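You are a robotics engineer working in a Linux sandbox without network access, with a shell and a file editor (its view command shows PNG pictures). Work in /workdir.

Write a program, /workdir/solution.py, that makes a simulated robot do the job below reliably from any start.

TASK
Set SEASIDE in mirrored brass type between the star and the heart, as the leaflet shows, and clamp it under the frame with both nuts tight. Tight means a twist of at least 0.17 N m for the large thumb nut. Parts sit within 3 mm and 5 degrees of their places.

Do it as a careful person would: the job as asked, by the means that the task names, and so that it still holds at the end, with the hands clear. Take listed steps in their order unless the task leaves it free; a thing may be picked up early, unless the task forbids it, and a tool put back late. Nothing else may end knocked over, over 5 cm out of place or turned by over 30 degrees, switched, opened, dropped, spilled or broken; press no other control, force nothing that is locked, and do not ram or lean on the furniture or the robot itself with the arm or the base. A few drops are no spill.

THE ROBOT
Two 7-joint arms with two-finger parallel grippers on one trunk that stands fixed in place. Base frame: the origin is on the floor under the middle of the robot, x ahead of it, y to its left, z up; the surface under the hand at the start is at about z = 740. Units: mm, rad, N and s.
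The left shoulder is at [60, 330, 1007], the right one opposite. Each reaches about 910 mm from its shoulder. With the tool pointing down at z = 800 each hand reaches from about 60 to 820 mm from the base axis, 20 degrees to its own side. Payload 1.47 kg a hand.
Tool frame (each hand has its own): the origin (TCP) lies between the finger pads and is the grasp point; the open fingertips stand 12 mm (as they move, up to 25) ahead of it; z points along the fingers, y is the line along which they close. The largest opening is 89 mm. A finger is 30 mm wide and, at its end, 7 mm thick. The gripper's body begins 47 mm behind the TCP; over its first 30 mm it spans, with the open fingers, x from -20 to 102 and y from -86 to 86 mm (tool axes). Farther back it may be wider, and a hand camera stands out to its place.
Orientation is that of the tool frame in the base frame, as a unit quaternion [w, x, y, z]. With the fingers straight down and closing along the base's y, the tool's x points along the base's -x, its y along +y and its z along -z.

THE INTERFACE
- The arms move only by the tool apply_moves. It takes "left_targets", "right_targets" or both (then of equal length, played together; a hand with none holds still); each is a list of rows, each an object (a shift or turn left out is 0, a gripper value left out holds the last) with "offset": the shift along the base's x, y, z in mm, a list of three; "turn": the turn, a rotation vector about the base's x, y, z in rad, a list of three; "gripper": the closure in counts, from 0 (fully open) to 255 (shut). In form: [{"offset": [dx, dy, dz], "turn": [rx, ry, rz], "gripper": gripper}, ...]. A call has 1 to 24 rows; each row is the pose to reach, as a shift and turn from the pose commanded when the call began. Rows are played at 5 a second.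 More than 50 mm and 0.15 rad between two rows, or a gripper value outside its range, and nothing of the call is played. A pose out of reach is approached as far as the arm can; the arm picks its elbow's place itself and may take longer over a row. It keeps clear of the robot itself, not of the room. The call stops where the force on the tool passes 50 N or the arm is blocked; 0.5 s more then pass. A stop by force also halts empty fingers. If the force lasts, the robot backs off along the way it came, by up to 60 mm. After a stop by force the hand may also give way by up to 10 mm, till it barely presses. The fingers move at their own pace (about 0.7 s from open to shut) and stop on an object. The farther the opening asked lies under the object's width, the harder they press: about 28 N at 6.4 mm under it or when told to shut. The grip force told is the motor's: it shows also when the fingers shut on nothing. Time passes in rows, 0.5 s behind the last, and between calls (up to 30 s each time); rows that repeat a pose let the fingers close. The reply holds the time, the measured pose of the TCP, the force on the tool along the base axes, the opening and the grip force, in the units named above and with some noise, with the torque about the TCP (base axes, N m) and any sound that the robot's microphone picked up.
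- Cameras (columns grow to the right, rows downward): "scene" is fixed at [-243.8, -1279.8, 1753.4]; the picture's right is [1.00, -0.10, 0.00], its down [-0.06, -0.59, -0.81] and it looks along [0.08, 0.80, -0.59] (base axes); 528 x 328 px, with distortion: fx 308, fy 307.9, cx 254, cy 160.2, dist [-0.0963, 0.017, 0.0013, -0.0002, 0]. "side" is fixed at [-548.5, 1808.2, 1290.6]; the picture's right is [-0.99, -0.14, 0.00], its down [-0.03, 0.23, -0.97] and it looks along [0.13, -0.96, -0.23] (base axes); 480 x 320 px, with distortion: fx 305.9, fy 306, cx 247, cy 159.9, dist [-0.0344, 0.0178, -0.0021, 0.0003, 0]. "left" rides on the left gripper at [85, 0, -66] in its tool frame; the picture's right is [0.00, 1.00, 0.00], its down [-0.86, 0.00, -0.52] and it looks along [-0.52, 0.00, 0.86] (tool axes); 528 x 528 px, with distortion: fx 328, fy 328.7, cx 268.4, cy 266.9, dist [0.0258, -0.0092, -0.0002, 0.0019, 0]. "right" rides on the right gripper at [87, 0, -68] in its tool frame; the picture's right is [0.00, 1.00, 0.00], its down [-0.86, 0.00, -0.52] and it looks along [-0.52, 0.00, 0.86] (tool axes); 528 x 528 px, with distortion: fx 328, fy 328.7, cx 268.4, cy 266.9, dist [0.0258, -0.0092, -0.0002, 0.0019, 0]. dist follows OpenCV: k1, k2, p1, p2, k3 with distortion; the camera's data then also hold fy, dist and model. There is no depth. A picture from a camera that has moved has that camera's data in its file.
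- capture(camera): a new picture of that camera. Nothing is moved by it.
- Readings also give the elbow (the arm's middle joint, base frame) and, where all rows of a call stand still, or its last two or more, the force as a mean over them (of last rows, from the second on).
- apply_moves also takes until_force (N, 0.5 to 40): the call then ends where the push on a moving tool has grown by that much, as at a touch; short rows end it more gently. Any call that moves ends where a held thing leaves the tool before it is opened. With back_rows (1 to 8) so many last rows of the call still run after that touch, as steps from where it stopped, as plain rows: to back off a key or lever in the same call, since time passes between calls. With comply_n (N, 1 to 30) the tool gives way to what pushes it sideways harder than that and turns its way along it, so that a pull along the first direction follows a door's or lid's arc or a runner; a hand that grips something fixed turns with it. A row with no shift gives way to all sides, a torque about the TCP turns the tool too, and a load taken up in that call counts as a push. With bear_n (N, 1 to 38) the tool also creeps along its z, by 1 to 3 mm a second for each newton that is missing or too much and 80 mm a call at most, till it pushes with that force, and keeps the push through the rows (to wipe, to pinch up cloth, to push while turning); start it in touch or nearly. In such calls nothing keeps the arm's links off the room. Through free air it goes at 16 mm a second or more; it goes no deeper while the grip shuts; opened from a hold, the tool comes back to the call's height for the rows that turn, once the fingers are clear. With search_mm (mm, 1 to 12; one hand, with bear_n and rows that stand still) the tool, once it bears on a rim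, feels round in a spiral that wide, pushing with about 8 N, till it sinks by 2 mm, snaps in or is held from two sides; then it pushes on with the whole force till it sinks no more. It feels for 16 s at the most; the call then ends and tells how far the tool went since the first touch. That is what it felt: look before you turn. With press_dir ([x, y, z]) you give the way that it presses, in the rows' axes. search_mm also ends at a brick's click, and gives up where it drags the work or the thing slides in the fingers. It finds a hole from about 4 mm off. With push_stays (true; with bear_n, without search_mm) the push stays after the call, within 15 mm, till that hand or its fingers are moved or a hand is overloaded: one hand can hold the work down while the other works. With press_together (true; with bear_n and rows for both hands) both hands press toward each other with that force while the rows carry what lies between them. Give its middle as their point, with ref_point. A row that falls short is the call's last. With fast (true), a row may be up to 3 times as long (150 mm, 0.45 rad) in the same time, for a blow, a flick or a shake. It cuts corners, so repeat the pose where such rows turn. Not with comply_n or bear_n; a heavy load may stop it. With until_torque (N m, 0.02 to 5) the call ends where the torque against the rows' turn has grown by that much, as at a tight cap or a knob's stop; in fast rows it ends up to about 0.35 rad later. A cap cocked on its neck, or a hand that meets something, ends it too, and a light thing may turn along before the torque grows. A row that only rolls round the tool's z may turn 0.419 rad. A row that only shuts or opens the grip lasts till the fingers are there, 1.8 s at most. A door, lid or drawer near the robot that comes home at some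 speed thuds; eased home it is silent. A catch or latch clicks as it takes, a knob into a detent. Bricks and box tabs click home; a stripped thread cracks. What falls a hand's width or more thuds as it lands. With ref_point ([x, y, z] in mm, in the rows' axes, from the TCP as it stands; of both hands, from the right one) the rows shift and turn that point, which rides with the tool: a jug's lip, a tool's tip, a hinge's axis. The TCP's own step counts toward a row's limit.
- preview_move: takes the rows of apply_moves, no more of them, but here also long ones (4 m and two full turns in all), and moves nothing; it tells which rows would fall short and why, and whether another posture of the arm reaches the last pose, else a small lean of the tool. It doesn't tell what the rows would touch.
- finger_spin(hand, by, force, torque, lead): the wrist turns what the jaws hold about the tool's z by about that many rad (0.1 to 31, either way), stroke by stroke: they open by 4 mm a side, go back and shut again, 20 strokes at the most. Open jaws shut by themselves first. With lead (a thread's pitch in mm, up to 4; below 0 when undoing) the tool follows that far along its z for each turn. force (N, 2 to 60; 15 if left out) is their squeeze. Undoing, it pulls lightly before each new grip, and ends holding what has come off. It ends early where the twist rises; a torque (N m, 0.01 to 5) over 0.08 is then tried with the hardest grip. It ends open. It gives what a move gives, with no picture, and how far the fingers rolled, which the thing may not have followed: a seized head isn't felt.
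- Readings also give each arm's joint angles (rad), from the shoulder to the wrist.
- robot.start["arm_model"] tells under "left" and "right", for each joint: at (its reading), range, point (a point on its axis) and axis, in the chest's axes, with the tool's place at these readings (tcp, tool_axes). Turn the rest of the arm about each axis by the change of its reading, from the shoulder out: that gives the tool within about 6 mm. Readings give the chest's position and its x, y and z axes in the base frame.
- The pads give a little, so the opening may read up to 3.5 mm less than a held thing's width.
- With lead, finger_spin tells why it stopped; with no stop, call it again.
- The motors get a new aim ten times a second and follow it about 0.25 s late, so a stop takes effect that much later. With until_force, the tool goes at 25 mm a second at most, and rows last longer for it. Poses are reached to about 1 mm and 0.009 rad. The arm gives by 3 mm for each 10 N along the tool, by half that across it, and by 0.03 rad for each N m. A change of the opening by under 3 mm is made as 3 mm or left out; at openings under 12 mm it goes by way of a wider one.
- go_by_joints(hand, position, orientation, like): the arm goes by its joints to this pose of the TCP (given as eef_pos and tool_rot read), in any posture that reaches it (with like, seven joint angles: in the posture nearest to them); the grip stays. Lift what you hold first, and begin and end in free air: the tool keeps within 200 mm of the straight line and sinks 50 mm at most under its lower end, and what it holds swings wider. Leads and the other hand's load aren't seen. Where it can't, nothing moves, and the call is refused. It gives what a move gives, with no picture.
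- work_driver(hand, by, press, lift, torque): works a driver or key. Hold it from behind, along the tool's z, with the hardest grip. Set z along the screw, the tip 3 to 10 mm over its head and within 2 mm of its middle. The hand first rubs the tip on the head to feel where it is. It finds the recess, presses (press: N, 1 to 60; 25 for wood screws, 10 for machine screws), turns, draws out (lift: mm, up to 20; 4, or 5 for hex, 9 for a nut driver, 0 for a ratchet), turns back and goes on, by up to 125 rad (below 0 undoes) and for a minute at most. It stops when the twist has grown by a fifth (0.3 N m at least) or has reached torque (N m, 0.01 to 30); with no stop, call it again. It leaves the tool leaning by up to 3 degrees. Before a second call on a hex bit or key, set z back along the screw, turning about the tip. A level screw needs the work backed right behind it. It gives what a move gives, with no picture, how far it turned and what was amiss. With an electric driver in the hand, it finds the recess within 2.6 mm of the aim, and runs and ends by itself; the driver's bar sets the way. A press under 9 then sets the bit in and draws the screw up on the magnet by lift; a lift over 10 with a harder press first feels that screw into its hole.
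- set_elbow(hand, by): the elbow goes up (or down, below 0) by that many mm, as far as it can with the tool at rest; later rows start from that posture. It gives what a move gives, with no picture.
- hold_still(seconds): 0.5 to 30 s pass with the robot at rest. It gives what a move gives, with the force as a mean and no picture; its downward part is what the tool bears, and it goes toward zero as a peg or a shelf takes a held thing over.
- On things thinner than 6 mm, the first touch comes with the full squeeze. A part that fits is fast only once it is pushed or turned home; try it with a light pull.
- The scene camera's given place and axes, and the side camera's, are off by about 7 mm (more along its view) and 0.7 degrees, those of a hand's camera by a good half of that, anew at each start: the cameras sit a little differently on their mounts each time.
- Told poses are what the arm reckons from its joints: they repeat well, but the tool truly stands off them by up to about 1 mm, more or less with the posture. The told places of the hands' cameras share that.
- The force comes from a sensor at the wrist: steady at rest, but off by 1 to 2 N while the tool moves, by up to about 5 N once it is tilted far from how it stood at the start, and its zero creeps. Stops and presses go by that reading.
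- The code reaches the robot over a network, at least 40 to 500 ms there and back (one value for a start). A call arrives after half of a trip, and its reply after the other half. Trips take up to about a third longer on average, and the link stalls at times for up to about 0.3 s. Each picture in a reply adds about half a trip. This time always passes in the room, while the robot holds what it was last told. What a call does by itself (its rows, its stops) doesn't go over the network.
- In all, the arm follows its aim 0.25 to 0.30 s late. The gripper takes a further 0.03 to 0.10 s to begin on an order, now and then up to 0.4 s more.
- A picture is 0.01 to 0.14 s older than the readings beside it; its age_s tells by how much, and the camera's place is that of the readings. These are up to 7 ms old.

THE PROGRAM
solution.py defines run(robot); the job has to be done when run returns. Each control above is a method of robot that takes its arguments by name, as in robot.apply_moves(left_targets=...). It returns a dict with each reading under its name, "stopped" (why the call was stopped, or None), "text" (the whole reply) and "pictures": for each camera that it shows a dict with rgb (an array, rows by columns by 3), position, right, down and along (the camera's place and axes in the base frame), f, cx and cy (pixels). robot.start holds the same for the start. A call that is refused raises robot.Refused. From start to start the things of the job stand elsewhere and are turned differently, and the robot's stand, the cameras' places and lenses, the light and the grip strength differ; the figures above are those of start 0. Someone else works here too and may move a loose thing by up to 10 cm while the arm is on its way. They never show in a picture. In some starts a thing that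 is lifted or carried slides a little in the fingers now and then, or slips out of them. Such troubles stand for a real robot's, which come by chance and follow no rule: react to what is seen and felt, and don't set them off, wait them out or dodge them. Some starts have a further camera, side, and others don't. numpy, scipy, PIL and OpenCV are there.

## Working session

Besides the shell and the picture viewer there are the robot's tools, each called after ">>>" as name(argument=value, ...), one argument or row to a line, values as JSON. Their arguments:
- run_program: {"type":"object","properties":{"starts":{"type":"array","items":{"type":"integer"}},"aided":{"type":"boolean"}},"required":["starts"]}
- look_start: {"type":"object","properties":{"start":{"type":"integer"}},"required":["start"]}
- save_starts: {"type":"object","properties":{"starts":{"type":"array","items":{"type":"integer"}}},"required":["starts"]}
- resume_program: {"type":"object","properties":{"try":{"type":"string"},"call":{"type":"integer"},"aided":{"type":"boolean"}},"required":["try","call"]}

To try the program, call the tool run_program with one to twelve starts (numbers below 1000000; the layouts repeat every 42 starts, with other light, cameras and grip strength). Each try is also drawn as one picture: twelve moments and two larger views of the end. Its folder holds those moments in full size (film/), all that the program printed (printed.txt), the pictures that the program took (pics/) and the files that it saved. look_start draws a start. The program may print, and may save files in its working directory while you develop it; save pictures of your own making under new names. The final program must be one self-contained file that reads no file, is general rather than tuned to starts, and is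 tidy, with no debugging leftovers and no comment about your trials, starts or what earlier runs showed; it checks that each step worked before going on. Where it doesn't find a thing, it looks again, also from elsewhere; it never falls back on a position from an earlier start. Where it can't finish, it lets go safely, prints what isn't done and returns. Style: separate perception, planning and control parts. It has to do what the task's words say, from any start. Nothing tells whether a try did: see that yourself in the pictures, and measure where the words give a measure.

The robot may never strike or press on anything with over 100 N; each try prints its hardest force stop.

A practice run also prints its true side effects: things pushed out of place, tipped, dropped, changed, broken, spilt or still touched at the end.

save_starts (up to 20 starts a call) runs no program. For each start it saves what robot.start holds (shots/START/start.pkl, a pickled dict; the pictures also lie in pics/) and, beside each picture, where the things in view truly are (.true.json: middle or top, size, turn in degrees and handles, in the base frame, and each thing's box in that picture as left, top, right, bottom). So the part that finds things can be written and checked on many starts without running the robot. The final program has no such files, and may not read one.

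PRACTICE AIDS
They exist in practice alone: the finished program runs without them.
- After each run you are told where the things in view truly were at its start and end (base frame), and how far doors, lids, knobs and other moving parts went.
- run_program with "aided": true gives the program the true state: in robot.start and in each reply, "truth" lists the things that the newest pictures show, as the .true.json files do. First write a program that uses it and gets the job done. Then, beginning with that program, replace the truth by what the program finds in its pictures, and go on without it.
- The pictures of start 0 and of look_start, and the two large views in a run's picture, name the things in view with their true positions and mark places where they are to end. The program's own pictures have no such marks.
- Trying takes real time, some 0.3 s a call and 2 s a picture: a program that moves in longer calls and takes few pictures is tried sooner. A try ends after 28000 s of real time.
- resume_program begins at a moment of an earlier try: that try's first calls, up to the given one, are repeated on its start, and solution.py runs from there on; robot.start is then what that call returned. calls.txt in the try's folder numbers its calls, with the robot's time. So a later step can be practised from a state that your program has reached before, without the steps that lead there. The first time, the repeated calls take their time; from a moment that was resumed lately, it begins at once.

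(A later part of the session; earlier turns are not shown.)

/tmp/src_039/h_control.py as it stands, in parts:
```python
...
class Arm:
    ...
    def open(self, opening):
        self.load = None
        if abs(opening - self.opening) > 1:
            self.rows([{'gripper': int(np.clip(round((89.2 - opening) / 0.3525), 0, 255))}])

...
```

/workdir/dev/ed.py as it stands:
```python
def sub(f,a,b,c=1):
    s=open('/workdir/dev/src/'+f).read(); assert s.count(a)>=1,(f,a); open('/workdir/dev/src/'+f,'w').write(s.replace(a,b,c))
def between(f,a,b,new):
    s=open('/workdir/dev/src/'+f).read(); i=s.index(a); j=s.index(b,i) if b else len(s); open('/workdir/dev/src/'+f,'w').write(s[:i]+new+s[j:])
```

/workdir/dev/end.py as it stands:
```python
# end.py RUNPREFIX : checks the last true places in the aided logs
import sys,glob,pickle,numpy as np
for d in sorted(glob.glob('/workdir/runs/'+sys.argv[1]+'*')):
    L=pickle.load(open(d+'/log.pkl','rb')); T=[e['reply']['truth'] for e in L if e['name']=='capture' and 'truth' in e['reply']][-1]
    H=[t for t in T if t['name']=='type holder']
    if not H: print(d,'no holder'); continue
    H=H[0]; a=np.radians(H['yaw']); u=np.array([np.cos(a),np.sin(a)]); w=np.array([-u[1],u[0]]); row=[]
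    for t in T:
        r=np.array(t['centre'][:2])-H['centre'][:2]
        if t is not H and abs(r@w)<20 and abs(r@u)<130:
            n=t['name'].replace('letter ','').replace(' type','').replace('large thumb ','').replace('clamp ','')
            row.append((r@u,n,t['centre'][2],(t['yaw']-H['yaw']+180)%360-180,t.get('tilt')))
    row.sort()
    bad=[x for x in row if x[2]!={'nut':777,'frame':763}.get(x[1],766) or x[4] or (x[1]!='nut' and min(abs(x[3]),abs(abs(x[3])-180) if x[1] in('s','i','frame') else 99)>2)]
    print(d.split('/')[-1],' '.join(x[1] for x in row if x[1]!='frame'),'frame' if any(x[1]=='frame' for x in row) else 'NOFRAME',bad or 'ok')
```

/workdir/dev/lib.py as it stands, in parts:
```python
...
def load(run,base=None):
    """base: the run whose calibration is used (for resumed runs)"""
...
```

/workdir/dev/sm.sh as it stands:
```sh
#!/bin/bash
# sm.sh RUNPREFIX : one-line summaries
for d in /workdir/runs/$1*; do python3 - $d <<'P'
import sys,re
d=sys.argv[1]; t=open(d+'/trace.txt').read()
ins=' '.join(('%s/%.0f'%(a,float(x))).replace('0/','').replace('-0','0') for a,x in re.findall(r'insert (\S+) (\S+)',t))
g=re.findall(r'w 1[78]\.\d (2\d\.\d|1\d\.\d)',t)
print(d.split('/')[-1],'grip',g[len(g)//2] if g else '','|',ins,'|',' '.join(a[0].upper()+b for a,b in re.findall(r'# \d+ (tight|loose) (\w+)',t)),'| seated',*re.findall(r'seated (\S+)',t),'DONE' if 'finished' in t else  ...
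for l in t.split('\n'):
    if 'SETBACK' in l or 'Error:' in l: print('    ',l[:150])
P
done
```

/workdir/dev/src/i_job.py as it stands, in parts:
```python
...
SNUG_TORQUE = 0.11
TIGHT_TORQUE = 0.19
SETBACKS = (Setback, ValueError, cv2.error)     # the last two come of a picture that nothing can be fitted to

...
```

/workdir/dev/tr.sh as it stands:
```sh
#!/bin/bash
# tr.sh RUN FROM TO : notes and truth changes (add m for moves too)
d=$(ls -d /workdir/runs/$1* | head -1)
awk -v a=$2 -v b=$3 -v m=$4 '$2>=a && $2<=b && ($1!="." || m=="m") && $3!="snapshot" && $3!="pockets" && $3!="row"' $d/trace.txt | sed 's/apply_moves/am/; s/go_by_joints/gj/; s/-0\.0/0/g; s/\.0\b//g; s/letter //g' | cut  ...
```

>>> run_program(
  starts=[246,247,248,249,250,251,263,272],
  aided=true,
)

```text
start 246: the program ran to its end; ended at 969 s after 549 calls; force stops 0; side effects: none; picture: runs/043_start246/film.png
truly, at the start (base frame, mm): type holder middle [639.0, -133.0, 760.0], turned 7.0 degrees; star type middle [662.0, 118.0, 760.0], turned -90.0 degrees; letter s type middle [734.0, 178.0, 760.0], turned 90.0 degrees; letter e type middle [606.0, 301.0, 760.0], turned 159.0 degrees; letter a type middle [590.0, 118.0, 760.0], turned -90.0 degrees; letter s type middle [662.0, 238.0, 760.0], turned 0.0 degrees; letter i type middle [590.0, 238.0, 760.0], turned -96.0 degrees; letter d type middle [730.0, 227.0, 760.0], turned -143.0 degrees; letter e type middle [662.0, 178.0, 760.0], turned -180.0 degrees; heart type middle [605.0, 167.0, 760.0], turned 9.0 degrees; clamp frame middle [706.0, -411.0, 759.0], turned -89.0 degrees; large thumb nut middle [604.0, -343.0, 758.0], turned -89.0 degrees; large thumb nut middle [601.0, -400.0, 758.0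], turned -119.0 degrees; type board middle [660.0, 220.0, 744.0], turned -90.0 degrees; letter t type middle [662.0, 298.0, 760.0], turned 85.0 degrees; letter f type middle [734.0, 118.0, 760.0], turned -90.0 degrees
truly, at the end (base frame, mm): type holder middle [401.0, -5.0, 760.0], turned 90.0 degrees; star type middle [401.0, 79.0, 766.0], turned 90.0 degrees; letter s type middle [401.0, -5.0, 766.0], turned 90.0 degrees; letter e type middle [400.0, -68.0, 766.0], turned 90.0 degrees; letter a type middle [401.0, 16.0, 766.0], turned 90.0 degrees; letter s type middle [401.0, 58.0, 766.0], turned -90.0 degrees; letter i type middle [401.0, -26.0, 766.0], turned -90.0 degrees; letter d type middle [401.0, -47.0, 766.0], turned 90.0 degrees; letter e type middle [401.0, 37.0, 766.0], turned 89.0 degrees; heart type middle [401.0, -90.0, 766.0], turned 89.0 degrees; clamp frame middle [401.0, -6.0, 763.0], turned -90.0 degrees; large thumb nut middle [401.0, 107.0, 777.0], turned 4.0 degrees; large thumb nut middle [400.0, -117.0, 777.0], turned -144.0 degrees; eyelet tin middle [565.0, -625.0, 755.0], turned -84.0 degrees; red tape gun middle [449.0, -727.0, 769.0], turned 0.0 degrees; clamp board middle [651.0, -412.0, 748.0], turned -89.0 degrees
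Trying again to set type 2 (E), because the left hand missed its grip.
Trying again to set type 9 (star), because a part slipped out of the left hand.
Trying again to put on the second nut, because a part slipped out of the right hand.
SEASIDE is set and clamped.

start 247: the program ran to its end; ended at 761 s after 431 calls; force stops 0; side effects: none; picture: runs/043_start247/film.png
truly, at the start (base frame, mm): type holder middle [581.0, -108.0, 760.0], turned -153.0 degrees; star type middle [612.0, 118.0, 760.0], turned -90.0 degrees; letter s type middle [684.0, 178.0, 760.0], turned 90.0 degrees; letter e type middle [540.0, 298.0, 760.0], turned -82.0 degrees; letter a type middle [540.0, 118.0, 760.0], turned -90.0 degrees; letter s type middle [602.0, 248.0, 760.0], turned 113.0 degrees; letter i type middle [540.0, 238.0, 760.0], turned -96.0 degrees; letter d type middle [684.0, 238.0, 760.0], turned 90.0 degrees; letter e type middle [612.0, 178.0, 760.0], turned -180.0 degrees; heart type middle [540.0, 178.0, 760.0], turned -85.0 degrees; clamp frame middle [652.0, -408.0, 759.0], turned -94.0 degrees; large thumb nut middle [558.0, -330.0, 758.0], turned -94.0 degrees; large thumb nut middle [542.0, -395.0, 758.0], turned -37.0 degrees; type board middle [610.0, 220.0, 744.0], turned -90.0 degrees; letter t type middle [612.0, 298.0, 760.0], turned 85.0 degrees; letter f type middle [684.0, 118.0, 760.0], turned -90.0 degrees
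truly, at the end (base frame, mm): type holder middle [399.0, -8.0, 760.0], turned -90.0 degrees; star type middle [399.0, -93.0, 766.0], turned -90.0 degrees; letter s type middle [399.0, -8.0, 766.0], turned 90.0 degrees; letter e type middle [399.0, 55.0, 766.0], turned -90.0 degrees; letter a type middle [399.0, -29.0, 766.0], turned -90.0 degrees; letter s type middle [398.0, -71.0, 766.0], turned 90.0 degrees; letter i type middle [399.0, 13.0, 766.0], turned -90.0 degrees; letter d type middle [399.0, 34.0, 766.0], turned -90.0 degrees; letter e type middle [399.0, -50.0, 766.0], turned -90.0 degrees; heart type middle [400.0, 76.0, 766.0], turned -90.0 degrees; clamp frame middle [399.0, -8.0, 763.0], turned -90.0 degrees; large thumb nut middle [398.0, -120.0, 777.0], turned -116.0 degrees; large thumb nut middle [399.0, 104.0, 777.0], turned -60.0 degrees; eyelet tin middle [515.0, -625.0, 755.0], turned -84.0 degrees; red tape gun middle [399.0, -728.0, 769.0], turned 0.0 degrees; clamp board middle [597.0, -404.0, 748.0], turned -94.0 degrees
Trying again to set type 7 (E), because the left hand missed its grip.
SEASIDE is set and clamped.

start 248: the program ran to its end; ended at 922 s after 547 calls; force stops 0; side effects: none; picture: runs/043_start248/film.png
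truly, at the start (base frame, mm): type holder middle [684.0, -40.0, 760.0], turned 144.0 degrees; star type middle [712.0, 168.0, 760.0], turned -90.0 degrees; letter s type middle [782.0, 239.0, 760.0], turned 91.0 degrees; letter e type middle [642.0, 332.0, 760.0], turned 51.0 degrees; letter a type middle [640.0, 168.0, 760.0], turned -90.0 degrees; letter s type middle [712.0, 288.0, 760.0], turned 0.0 degrees; letter i type middle [640.0, 288.0, 760.0], turned -96.0 degrees; letter d type middle [784.0, 288.0, 760.0], turned 90.0 degrees; letter e type middle [716.0, 244.0, 760.0], turned 73.0 degrees; heart type middle [640.0, 228.0, 760.0], turned -85.0 degrees; clamp frame middle [743.0, -344.0, 759.0], turned -94.0 degrees; large thumb nut middle [648.0, -268.0, 758.0], turned -94.0 degrees; large thumb nut middle [659.0, -339.0, 758.0], turned 14.0 degrees; type board middle [710.0, 270.0, 744.0], turned -90.0 degrees; letter t type middle [712.0, 348.0, 760.0], turned 85.0 degrees; clamp board middle [689.0, -341.0, 748.0], turned -94.0 degrees
truly, at the end (base frame, mm): type holder middle [401.0, -6.0, 760.0], turned 89.0 degrees; star type middle [402.0, 78.0, 766.0], turned 89.0 degrees; letter s type middle [402.0, 57.0, 766.0], turned -91.0 degrees; letter e type middle [401.0, 36.0, 766.0], turned 89.0 degrees; letter a type middle [401.0, 15.0, 766.0], turned 89.0 degrees; letter s type middle [401.0, -6.0, 766.0], turned 89.0 degrees; letter i type middle [401.0, -27.0, 766.0], turned -91.0 degrees; letter d type middle [401.0, -48.0, 766.0], turned 89.0 degrees; letter e type middle [400.0, -69.0, 766.0], turned 89.0 degrees; heart type middle [400.0, -90.0, 766.0], turned 89.0 degrees; clamp frame middle [402.0, -6.0, 763.0], turned -91.0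 degrees; large thumb nut middle [402.0, 106.0, 777.0], turned -124.0 degrees; red tape gun middle [499.0, -677.0, 769.0], turned 0.0 degrees; eyelet tin middle [615.0, -575.0, 755.0], turned -84.0 degrees; clamp board middle [689.0, -341.0, 748.0], turned -94.0 degrees; brown carton left bottom flap middle [388.0, -850.0, 750.0], turned to 0.0 degrees (shut 90.0, open 0.0)
truly, parts that move: brown carton left bottom flap turns from 90 (shut) to 0 (open) degrees: 0 at the start, 0 to 0 on the way, 0 at the end
Trying again to set type 3 (D), because a part slipped out of the left hand.
Trying again to set type 5 (S), because a part slipped out of the left hand.
Trying again to set type 8 (S), because a part slipped out of the left hand.
SEASIDE is set and clamped.

start 249: the program ran to its end; ended at 775 s after 425 calls; force stops 0; side effects: none; picture: runs/043_start249/film.png
truly, at the start (base frame, mm): type holder middle [595.0, 28.0, 760.0], turned -4.0 degrees; star type middle [612.0, 218.0, 760.0], turned -90.0 degrees; letter s type middle [684.0, 278.0, 760.0], turned 90.0 degrees; letter e type middle [540.0, 398.0, 760.0], turned -82.0 degrees; letter a type middle [540.0, 218.0, 760.0], turned -90.0 degrees; letter s type middle [612.0, 338.0, 760.0], turned 0.0 degrees; letter i type middle [540.0, 338.0, 760.0], turned -96.0 degrees; letter d type middle [684.0, 338.0, 760.0], turned 90.0 degrees; letter e type middle [612.0, 278.0, 760.0], turned -180.0 degrees; heart type middle [540.0, 278.0, 760.0], turned -85.0 degrees; clamp frame middle [671.0, -288.0, 759.0], turned -89.0 degrees; large thumb nut middle [586.0, -232.0, 758.0], turned -124.0 degrees; large thumb nut middle [574.0, -279.0, 758.0], turned -37.0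 degrees; clamp board middle [616.0, -289.0, 748.0], turned -89.0 degrees; type board middle [610.0, 320.0, 744.0], turned -90.0 degrees; letter t type middle [612.0, 398.0, 760.0], turned 85.0 degrees
truly, at the end (base frame, mm): type holder middle [400.0, 2.0, 760.0], turned 88.0 degrees; star type middle [403.0, 86.0, 766.0], turned 88.0 degrees; letter s type middle [400.0, 2.0, 766.0], turned 88.0 degrees; letter e type middle [402.0, 44.0, 766.0], turned 88.0 degrees; letter a type middle [400.0, 23.0, 766.0], turned 88.0 degrees; letter s type middle [402.0, 65.0, 766.0], turned 88.0 degrees; letter i type middle [400.0, -19.0, 766.0], turned -92.0 degrees; letter d type middle [399.0, -40.0, 766.0], turned 88.0 degrees; letter e type middle [398.0, -61.0, 766.0], turned 88.0 degrees; heart type middle [397.0, -82.0, 766.0], turned 88.0 degrees; clamp frame middle [400.0, 1.0, 763.0], turned -92.0 degrees; large thumb nut middle [404.0, 114.0, 777.0], turned -153.0 degrees; red tape gun middle [399.0, -628.0, 769.0], turned 0.0 degrees; eyelet tin middle [515.0, -525.0, 755.0], turned -84.0 degrees; letter t type middle [612.0, 398.0, 760.0], turned 85.0 degrees; type board middle [610.0, 320.0, 744.0], turned -90.0 degrees
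truly, parts that move: brown carton left wall turns from 90 (shut) to 0 (open) degrees: 2 at the start, 2 to 2 on the way, 2 at the end
SEASIDE is set and clamped.

start 250: the program ran to its end; ended at 752 s after 410 calls; force stops 0; side effects: none; picture: runs/043_start250/film.png
truly, at the start (base frame, mm): type holder middle [624.0, -71.0, 760.0], turned -29.0 degrees; star type middle [661.0, 127.0, 760.0], turned -91.0 degrees; letter s type middle [730.0, 203.0, 760.0], turned 57.0 degrees; letter e type middle [593.0, 308.0, 760.0], turned -83.0 degrees; letter a type middle [589.0, 128.0, 760.0], turned -91.0 degrees; letter s type middle [651.0, 233.0, 760.0], turned 10.0 degrees; letter i type middle [591.0, 248.0, 760.0], turned -97.0 degrees; letter d type middle [735.0, 245.0, 760.0], turned 89.0 degrees; letter e type middle [662.0, 187.0, 760.0], turned 179.0 degrees; heart type middle [590.0, 188.0, 760.0], turned -86.0 degrees; clamp frame middle [707.0, -417.0, 759.0], turned -89.0 degrees; large thumb nut middle [606.0, -348.0, 758.0], turned -89.0 degrees; large thumb nut middle [607.0, -428.0, 758.0], turned -89.0 degrees; type board middle [661.0, 229.0, 744.0], turned -91.0 degrees; letter t type middle [665.0, 307.0, 760.0], turned 84.0 degrees
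truly, at the end (base frame, mm): type holder middle [399.0, -5.0, 760.0], turned -90.0 degrees; star type middle [399.0, -89.0, 766.0], turned -90.0 degrees; letter s type middle [399.0, -5.0, 766.0], turned 90.0 degrees; letter e type middle [400.0, 58.0, 766.0], turned -90.0 degrees; letter a type middle [399.0, -25.0, 766.0], turned -90.0 degrees; letter s type middle [399.0, -68.0, 766.0], turned 90.0 degrees; letter i type middle [399.0, 17.0, 766.0], turned -90.0 degrees; letter d type middle [400.0, 37.0, 766.0], turned -90.0 degrees; letter e type middle [399.0, -47.0, 766.0], turned -90.0 degrees; heart type middle [400.0, 79.0, 766.0], turned -90.0 degrees; clamp frame middle [400.0, -5.0, 763.0], turned -90.0 degrees; large thumb nut middle [399.0, -117.0, 777.0], turned -118.0 degrees; large thumb nut middle [400.0, 107.0, 777.0], turned -114.0 degrees; eyelet tin middle [565.0, -625.0, 755.0], turned -84.0 degrees; red tape gun middle [449.0, -727.0, 769.0], turned 0.0 degrees; clamp board middle [652.0, -418.0, 748.0], turned -89.0 degrees
SEASIDE is set and clamped.

start 251: the program ran to its end; ended at 985 s after 484 calls; force stops 0; side effects: none; picture: runs/043_start251/film.png
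truly, at the start (base frame, mm): type holder middle [619.0, -91.0, 760.0], turned 54.0 degrees; star type middle [607.0, 132.0, 760.0], turned 11.0 degrees; letter s type middle [668.0, 193.0, 760.0], turned 116.0 degrees; letter e type middle [540.0, 298.0, 760.0], turned -82.0 degrees; letter a type middle [540.0, 118.0, 760.0], turned -90.0 degrees; letter s type middle [612.0, 238.0, 760.0], turned 0.0 degrees; letter i type middle [540.0, 238.0, 760.0], turned -96.0 degrees; letter d type middle [684.0, 238.0, 760.0], turned 90.0 degrees; letter e type middle [609.0, 188.0, 760.0], turned -155.0 degrees; heart type middle [540.0, 178.0, 760.0], turned -85.0 degrees; clamp frame middle [643.0, -372.0, 756.0], turned -102.0 degrees; large thumb nut middle [541.0, -302.0, 758.0], turned 131.0 degrees; large thumb nut middle [564.0, -390.0, 758.0], turned -87.0 degrees; type board middle [610.0, 220.0, 744.0], turned -90.0 degrees; letter t type middle [612.0, 298.0, 760.0], turned 85.0 degrees; letter f type middle [684.0, 118.0, 760.0], turned -90.0 degrees
truly, at the end (base frame, mm): type holder middle [401.0, -7.0, 760.0], turned 90.0 degrees; star type middle [401.0, 77.0, 766.0], turned 90.0 degrees; letter s type middle [401.0, -7.0, 766.0], turned 90.0 degrees; letter e type middle [401.0, 35.0, 766.0], turned 90.0 degrees; letter a type middle [401.0, 14.0, 766.0], turned 90.0 degrees; letter s type middle [401.0, 56.0, 766.0], turned -90.0 degrees; letter i type middle [401.0, -28.0, 766.0], turned -90.0 degrees; letter d type middle [401.0, -49.0, 766.0], turned 90.0 degrees; letter e type middle [400.0, -70.0, 766.0], turned 90.0 degrees; heart type middle [401.0, -91.0, 766.0], turned 90.0 degrees; clamp frame middle [401.0, -7.0, 763.0], turned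 -90.0 degrees; large thumb nut middle [401.0, 105.0, 777.0], turned 101.0 degrees; large thumb nut middle [401.0, -119.0, 777.0], turned -109.0 degrees; eyelet tin middle [515.0, -625.0, 755.0], turned -84.0 degrees; red tape gun middle [399.0, -728.0, 769.0], turned 0.0 degrees; clamp board middle [608.0, -378.0, 748.0], turned -87.0 degrees
SEASIDE is set and clamped.

start 263: the program ran to its end; ended at 799 s after 414 calls; force stops 0; side effects: none; picture: runs/043_start263/film.png
truly, at the start (base frame, mm): type holder middle [606.0, -118.0, 760.0], turned 29.0 degrees; star type middle [630.0, 115.0, 760.0], turned -82.0 degrees; letter s type middle [704.0, 172.0, 760.0], turned 76.0 degrees; letter e type middle [540.0, 298.0, 760.0], turned -82.0 degrees; letter a type middle [540.0, 118.0, 760.0], turned -90.0 degrees; letter s type middle [631.0, 244.0, 760.0], turned 110.0 degrees; letter i type middle [540.0, 238.0, 760.0], turned -96.0 degrees; letter d type middle [684.0, 238.0, 760.0], turned 90.0 degrees; letter e type middle [612.0, 178.0, 760.0], turned -180.0 degrees; heart type middle [540.0, 178.0, 760.0], turned -85.0 degrees; clamp frame middle [647.0, -374.0, 759.0], turned -90.0 degrees; large thumb nut middle [548.0, -303.0, 758.0], turned -90.0 degrees; large thumb nut middle [557.0, -377.0, 758.0], turned -138.0 degrees; type board middle [610.0, 220.0, 744.0], turned -90.0 degrees; letter t type middle [612.0, 298.0, 760.0], turned 85.0 degrees; clamp board middle [592.0, -373.0, 748.0], turned -90.0 degrees
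truly, at the end (base frame, mm): type holder middle [398.0, -7.0, 760.0], turned 90.0 degrees; star type middle [399.0, 78.0, 766.0], turned 90.0 degrees; letter s type middle [398.0, -7.0, 766.0], turned 90.0 degrees; letter e type middle [398.0, 35.0, 766.0], turned 90.0 degrees; letter a type middle [398.0, 14.0, 766.0], turned 90.0 degrees; letter s type middle [398.0, 56.0, 766.0], turned 90.0 degrees; letter i type middle [398.0, -28.0, 766.0], turned -90.0 degrees; letter d type middle [398.0, -49.0, 766.0], turned 90.0 degrees; letter e type middle [398.0, -70.0, 766.0], turned 90.0 degrees; heart type middle [398.0, -92.0, 766.0], turned 90.0 degrees; clamp frame middle [398.0, -7.0, 763.0], turned -90.0 degrees; large thumb nut middle [398.0, 105.0, 777.0], turned -116.0 degrees; large thumb nut middle [398.0, -119.0, 777.0], turned -161.0 degrees; eyelet tin middle [515.0, -625.0, 755.0], turned -84.0 degrees; red tape gun middle [399.0, -728.0, 769.0], turned 0.0 degrees; clamp board middle [592.0, -373.0, 748.0], turned -90.0 degrees
SEASIDE is set and clamped.

start 272: the program ran to its end; ended at 805 s after 467 calls; force stops 0; side effects: none; picture: runs/043_start272/film.png
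truly, at the start (base frame, mm): type holder middle [674.0, -25.0, 760.0], turned 178.0 degrees; star type middle [710.0, 132.0, 760.0], turned -79.0 degrees; letter s type middle [784.0, 178.0, 760.0], turned 90.0 degrees; letter e type middle [645.0, 284.0, 760.0], turned -139.0 degrees; letter a type middle [640.0, 118.0, 760.0], turned -90.0 degrees; letter s type middle [712.0, 238.0, 760.0], turned 0.0 degrees; letter i type middle [640.0, 238.0, 760.0], turned -96.0 degrees; letter d type middle [767.0, 237.0, 760.0], turned 58.0 degrees; letter e type middle [704.0, 197.0, 760.0], turned 74.0 degrees; heart type middle [650.0, 177.0, 760.0], turned 130.0 degrees; clamp frame middle [761.0, -426.0, 759.0], turned -84.0 degrees; large thumb nut middle [656.0, -342.0, 758.0], turned -87.0 degrees; large thumb nut middle [660.0, -422.0, 758.0], turned -87.0 degrees; letter t type middle [712.0, 298.0, 760.0], turned 85.0 degrees; type board middle [710.0, 220.0, 744.0], turned -90.0 degrees
truly, at the end (base frame, mm): type holder middle [399.0, -4.0, 760.0], turned -91.0 degrees; star type middle [399.0, -88.0, 766.0], turned -91.0 degrees; letter s type middle [399.0, -67.0, 766.0], turned 90.0 degrees; letter e type middle [399.0, -46.0, 766.0], turned -91.0 degrees; letter a type middle [399.0, -25.0, 766.0], turned -91.0 degrees; letter s type middle [399.0, -4.0, 766.0], turned 89.0 degrees; letter i type middle [400.0, 17.0, 766.0], turned -90.0 degrees; letter d type middle [400.0, 38.0, 766.0], turned -90.0 degrees; letter e type middle [400.0, 59.0, 766.0], turned -91.0 degrees; heart type middle [400.0, 81.0, 766.0], turned -91.0 degrees; clamp frame middle [400.0, -4.0, 763.0], turned -90.0 degrees; red tape gun middle [499.0, -728.0, 769.0],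 turned 0.0 degrees; eyelet tin middle [615.0, -625.0, 755.0], turned -84.0 degrees; clamp board middle [704.0, -410.0, 748.0], turned -87.0 degrees
Trying again to set type 1 (heart), because a part slipped out of the left hand.
Trying again to set type 8 (S), because a part slipped out of the left hand.
SEASIDE is set and clamped.
```

```bash
cd /workdir/dev; ./sm.sh 043; python3 end.py 043; cat > ang.py <<'E'
import glob,pickle,re,sys,numpy as np
for d in sorted(glob.glob('/workdir/runs/'+sys.argv[1]+'*')):
    L=pickle.load(open(d+'/log.pkl','rb')); H={-1:[],1:[]}
    for e in L:
        if e['name']!='capture': continue
        for t in e['reply']['truth']:
            if 'nut' in t['name'] and abs(t['centre'][0]-400)<20 and 776<t['centre'][2]<785 and 90<abs(t['centre'][1])<135:
                s=(t['centre'][2],t['yaw']); h=H[int(np.sign(t['centre'][1]))]
                if not h or h[-1][:2]!=s[:2]: h.append(s)
    g=re.findall(r'w 2[45]\.\d (2\d\.\d|1\d\.\d)',open(d+'/trace.txt').read())
    print(d[-8:],g[len(g)//2],[[int((x[1]-h[0][1]+180)%360-180) for x in h[1:] if x[0]==777] for h in H.values()])
E
python3 ang.py 043
```

```text
043_start246 grip 27.9 | 0 0 0 0 2 0 0 0 0 0 0 0 | T7 T7 T0 | seated 0.75 0.25 0.75 DONE
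     # 65 SETBACK set_type [1] the left hand missed its grip 
     # 210 SETBACK set_type [8] a part slipped out of the left hand 
     # 300 SETBACK put_nut [1] a part slipped out of the right hand 
043_start247 grip 20.7 | 0 0 0 0 -1 0 0 0 0 0 0 0 | T7 T7 T0 | seated 0.75 0.50 0.50 DONE
     # 146 SETBACK set_type [6] the left hand missed its grip 
043_start248 grip 27.7 | 3 2 0 0 0 0 0 0 0 0 1 0 | T7 T7 T0 | seated 0.75 0.75 0.50 DONE
     # 84 SETBACK set_type [2] a part slipped out of the left hand 
     # 151 SETBACK set_type [4] a part slipped out of the left hand 
     # 235 SETBACK set_type [7] a part slipped out of the left hand 
043_start249 grip 28.1 | 0 1/0 0 0 0 2/0 0 0 0 1/1 1/0 0 | T7 T7 T0 | seated 0.25 0.50 0.00 DONE
043_start250 grip 24.9 | 0 0 0 0 0 0 0 0 0 0 0 0 | T7 T7 T0 | seated 1.25 0.75 1.00 DONE
043_start251 grip 20.1 | 0 1/0 0 0 0 0 0 0 0 0 0 0 | T10 T7 T0 | seated -0.25 1.00 0.50 DONE
043_start263 grip 22.2 | 0 0 0 0 0 0 0 0 0 1 0 0 | T7 T7 T0 | seated 0.50 0.75 0.25 DONE
043_start272 grip 27.9 | 0 0 0 0 0 0 0 0 0 0 2 1 | T7 T7 T0 | seated 1.00 0.75 0.50 DONE
     # 46 SETBACK set_type [0] a part slipped out of the left hand 
     # 195 SETBACK set_type [7] a part slipped out of the left hand 
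043_start246 nut heart e d i s a e s star nut frame ok
043_start247 nut heart e d i s a e s star nut frame ok
043_start248 nut heart e d i s a e s star nut frame ok
043_start249 nut heart e d i s a e s star nut frame ok
043_start250 nut heart e d i s a e s star nut frame ok
043_start251 nut heart e d i s a e s star nut frame ok
043_start263 nut heart e d i s a e s star nut frame ok
043_start272 nut heart e d i s a e s star nut frame ok
start246 28.0 [[-25], [-25, -26]]
start247 21.2 [[-20, -21], [-23]]
start248 28.0 [[-28], [-27, -30]]
start249 28.3 [[-29], [-29]]
start250 24.6 [[-25, -29], [-25]]
start251 19.6 [[-22], [-29, -30]]
start263 21.6 [[-22], [-22, -26]]
start272 27.9 [[-28, -29], [-28]]
```

```bash
cd /workdir/dev; a=$(grep -m1 "snapshot tighten" ../runs/043_start251/trace.txt | cut -d' ' -f2); ./tr.sh 043_start251 $((a+32)) $((a+125)) m | cut -c1-150 | grep -vE "w 3[67]"
```

```text
. 296 am r  538.8 [401.2, 105, 805.2] F [-0.7, -2.1, 0.6] w 24.8 19.8  
. 297 am r {'until_torque': 0.11} 542.4 [401, 105.6, 804.4] F [-0.5, -0.8, -0.1] w 24.8 20  
. 300 am r  548.3 [401.2, 105.1, 805.6] F [0.9, -0.2, 0] w 24.8 19.8  
. 301 am r {'until_torque': 0.11} 551.7 [400.9, 105.2, 805.1] F [-1, -0.7, 0.3] w 24.5 19.7 row 12: the torque grew by the amount asked 
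. 304 am r  557.2 [400.7, 105.3, 804.4] F [-1.4, -1.6, 0.4] w 24.8 20  
. 305 am r  562 [400.9, 105.1, 804.3] F [-0.7, -0.4, 0] w 24.8 19.3  
. 306 am r  566.3 [401.3, 105.3, 804.2] F [-0.6, -0.7, 0.1] w 24.5 20.1  
. 309 am r  570.6 [400.9, 104.9, 804.9] F [-1.7, -1.4, 0.4] w 24.8 20  
. 310 am r  575.5 [401, 104.9, 804.8] F [-1, -0.5, 0.2] w 24.8 19.8  
. 311 am r  579.7 [401.3, 105.1, 804.7] F [-0.3, -0.4, -0.2] w 24.8 19.8  
. 314 am r  584.2 [401.2, 104.7, 805] F [-0.9, -1.1, 0.2] w 24.8 19.6  
. 315 am r  589.1 [401, 105.3, 804.8] F [-0.6, -0.3, 0] w 24.8 19.7  
. 316 am r  593.4 [401.4, 105.2, 804.8] F [-0.5, -0.5, 0.1] w 24.8 20.3  
. 318 am r  595.9 [401.4, 105.2, 804.8] F [-0.8, -0.7, 0.1] w 24.8 20.2  
. 319 am r {'until_torque': 0.19} 602.1 [401, 104.9, 804.8] F [-0.6, 0, 0.1] w 24.8 20  
. 322 am r  607.4 [400.7, 105.2, 805.4] F [-0.7, -0.1, 0.1] w 24.5 19.6  
. 323 am r {'until_torque': 0.11} 608.5 [401.2, 105.2, 805.4] F [0.2, -0.1, -0.1] w 24.8 19.7 row 2: the torque grew by the amount asked 
. 326 am r  612.4 [400.7, 105.3, 805.1] F [-1, -0.7, 0.1] w 24.8 20.1  
. 327 am r  617.3 [401, 105.1, 804.8] F [-1.2, -0.6, 0.4] w 24.8 20  
. 328 am r  621.5 [401, 105, 804.8] F [-0.6, -0.8, 0.1] w 24.8 20  
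. 331 am r  626.2 [401.4, 104.7, 804.9] F [-0.9, -0.5, 0.1] w 24.8 20  
. 332 am r  631.1 [401.1, 105.1, 804.6] F [-1.1, -0.5, 0] w 24.8 19.6  
. 333 am r  635.4 [401.1, 105.1, 804.6] F [-0.8, -0.8, 0.1] w 24.8 19.7  
. 336 am r  640 [401, 104.9, 804.7] F [-0.7, -0.3, 0] w 24.8 19.9  
. 337 am r  644.9 [401.2, 105.3, 804.4] F [-1.3, -0.7, 0.1] w 24.8 19.4  
. 338 am r  649.2 [401, 104.9, 804.4] F [-0.7, -0.7, 0.2] w 24.8 19.9  
. 340 am r  651.7 [401.1, 105, 804.5] F [-0.8, -0.8, 0.3] w 24.8 19.9  
. 341 am r {'until_torque': 0.19} 657.1 [401, 105, 804.4] F [-1.1, -0.2, 0.1] w 24.5 19.9  
. 344 am r  662.4 [401.1, 105, 805.2] F [-1.1, -1.7, 0.6] w 24.8 20  
. 345 am r {'until_torque': 0.11} 663.5 [400.7, 104.9, 805] F [-1.6, -0.9, 0.1] w 24.5 20 row 2: the torque grew by the amount asked 
. 348 am r  667.6 [400.9, 105, 804.9] F [-1.3, -0.8, 0.2] w 24.8 20.1  
. 349 am r  672.5 [401.1, 105.3, 804.7] F [-0.7, -0.5, -0.1] w 24.8 20.1  
. 350 am r  676.7 [401, 105.3, 804.5] F [-0.8, -0.4, 0.2] w 24.8 19.6  
. 353 am r  681 [400.7, 105.2, 805.3] F [-1.1, -0.1, 0.5] w 24.5 19.5  
. 354 am r  685.9 [400.8, 104.8, 804.9] F [-1.1, -0.5, 0.3] w 24.8 19.6  
. 355 am r  690.2 [401.1, 105.2, 804.7] F [-0.9, -0.4, 0] w 24.8 19.6  
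. 358 am r  694.7 [401, 104.8, 804.6] F [-0.9, -0.2, 0.4] w 24.5 20  
. 359 am r  699.5 [400.9, 105.4, 804.4] F [-1.1, -0.2, 0] w 24.8 20  
. 360 am r  703.8 [401, 105.1, 804.3] F [-0.7, -0.3, 0.3] w 24.8 20.2  
. 362 am r  706.4 [401, 105.1, 804.4] F [-0.8, -0.4, 0.3] w 24.8 19.8  
. 363 am r {'until_torque': 0.19} 712.2 [401, 105, 804.3] F [-1.2, 0.4, 0.2] w 24.8 20.3  
. 366 am r  717.9 [400.6, 105.1, 805.7] F [-1, -0.5, 0.2] w 24.8 19.9  
. 367 am r {'until_torque': 0.11} 719.1 [400.1, 105.1, 805.5] F [-2.2, -0.4, 0.9] w 24.8 19.6 row 2: the torque grew by the amount asked 
. 370 am r  723.1 [400.9, 104.9, 804.6] F [-1.4, -0.2, 0.6] w 24.5 19.7  
. 371 am r  728 [400.8, 105.1, 804.5] F [-1.5, -0.1, 0.3] w 24.8 19.8  
. 372 am r  732.2 [400.8, 105, 804.5] F [-0.9, -0.1, 0.1] w 24.8 20.1  
. 375 am r  736.7 [401, 104.8, 804.9] F [-0.7, 0.1, 0.1] w 24.5 20  
. 376 am r  741.5 [400.8, 105.1, 804.6] F [-1.1, -0.2, 0.2] w 24.8 20.1  
. 377 am r  745.8 [401, 105.2, 804.6] F [-1.1, -0.6, 0.2] w 24.8 19.9  
. 380 am r  750.4 [400.6, 105.1, 805] F [-0.8, 0.3, 0.2] w 24.5 20  
. 381 am r  755.3 [400.8, 105.3, 804.7] F [-0.6, -0.2, 0.1] w 24.8 19.9  
. 382 am r  759.5 [401.1, 105.2, 804.6] F [-0.8, -0.3, 0] w 24.8 19.8  
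. 384 am r  762.1 [401.1, 105.2, 804.6] F [-1.5, -0.4, 0.5] w 24.8 19.8  
. 385 am r {'until_torque': 0.19} 765.2 [400.8, 105, 804.6] F [-0.8, -0.2, 0.3] w 24.8 19.7 row 7: the torque grew by the amount asked 
. 386 am r  766.4 [400.8, 105, 804.6] F [-1.1, -0.2, 0] w 38 0  
# 386 tight 10
T 388 star type(401, 77, 766) y90 t0; clamp frame(402, -7, 763) y-90 t0; large thumb nut(401, 105, 777) y102 t0
# 388 seated -0.25
. 389 am r  769.7 [400.4, 105, 856.7] F [-0.6, -0.4, -0.1] w 38 0.1  
```

```bash
cd /workdir/dev; python3 - <<'E'
from ed import *
sub('i_job.py','TIGHT_TORQUE = 0.19\n','TIGHT_TORQUE = 0.175\n')
E
./build.sh final; awk 'length>120' ../solution.py; grep -nE "truth|note\(|tag\(|open\(['\"]|pickle|_tb|__import__" ../solution.py; cp ../solution.py /tmp/final_044.py; sed -n '/^ATTEMPTS/,/^class Job/p' ../solution.py
```

```text
1943 ../solution.py
ATTEMPTS = 7
STROKE_ANGLE = 4.8      # the turn that the wrist gives a nut at one go
FINISHING_STROKES = 3
SNUG_TORQUE = 0.11
TIGHT_TORQUE = 0.175
SETBACKS = (Setback, ValueError, cv2.error)     # the last two come of a picture that nothing can be fitted to


class Job:
```

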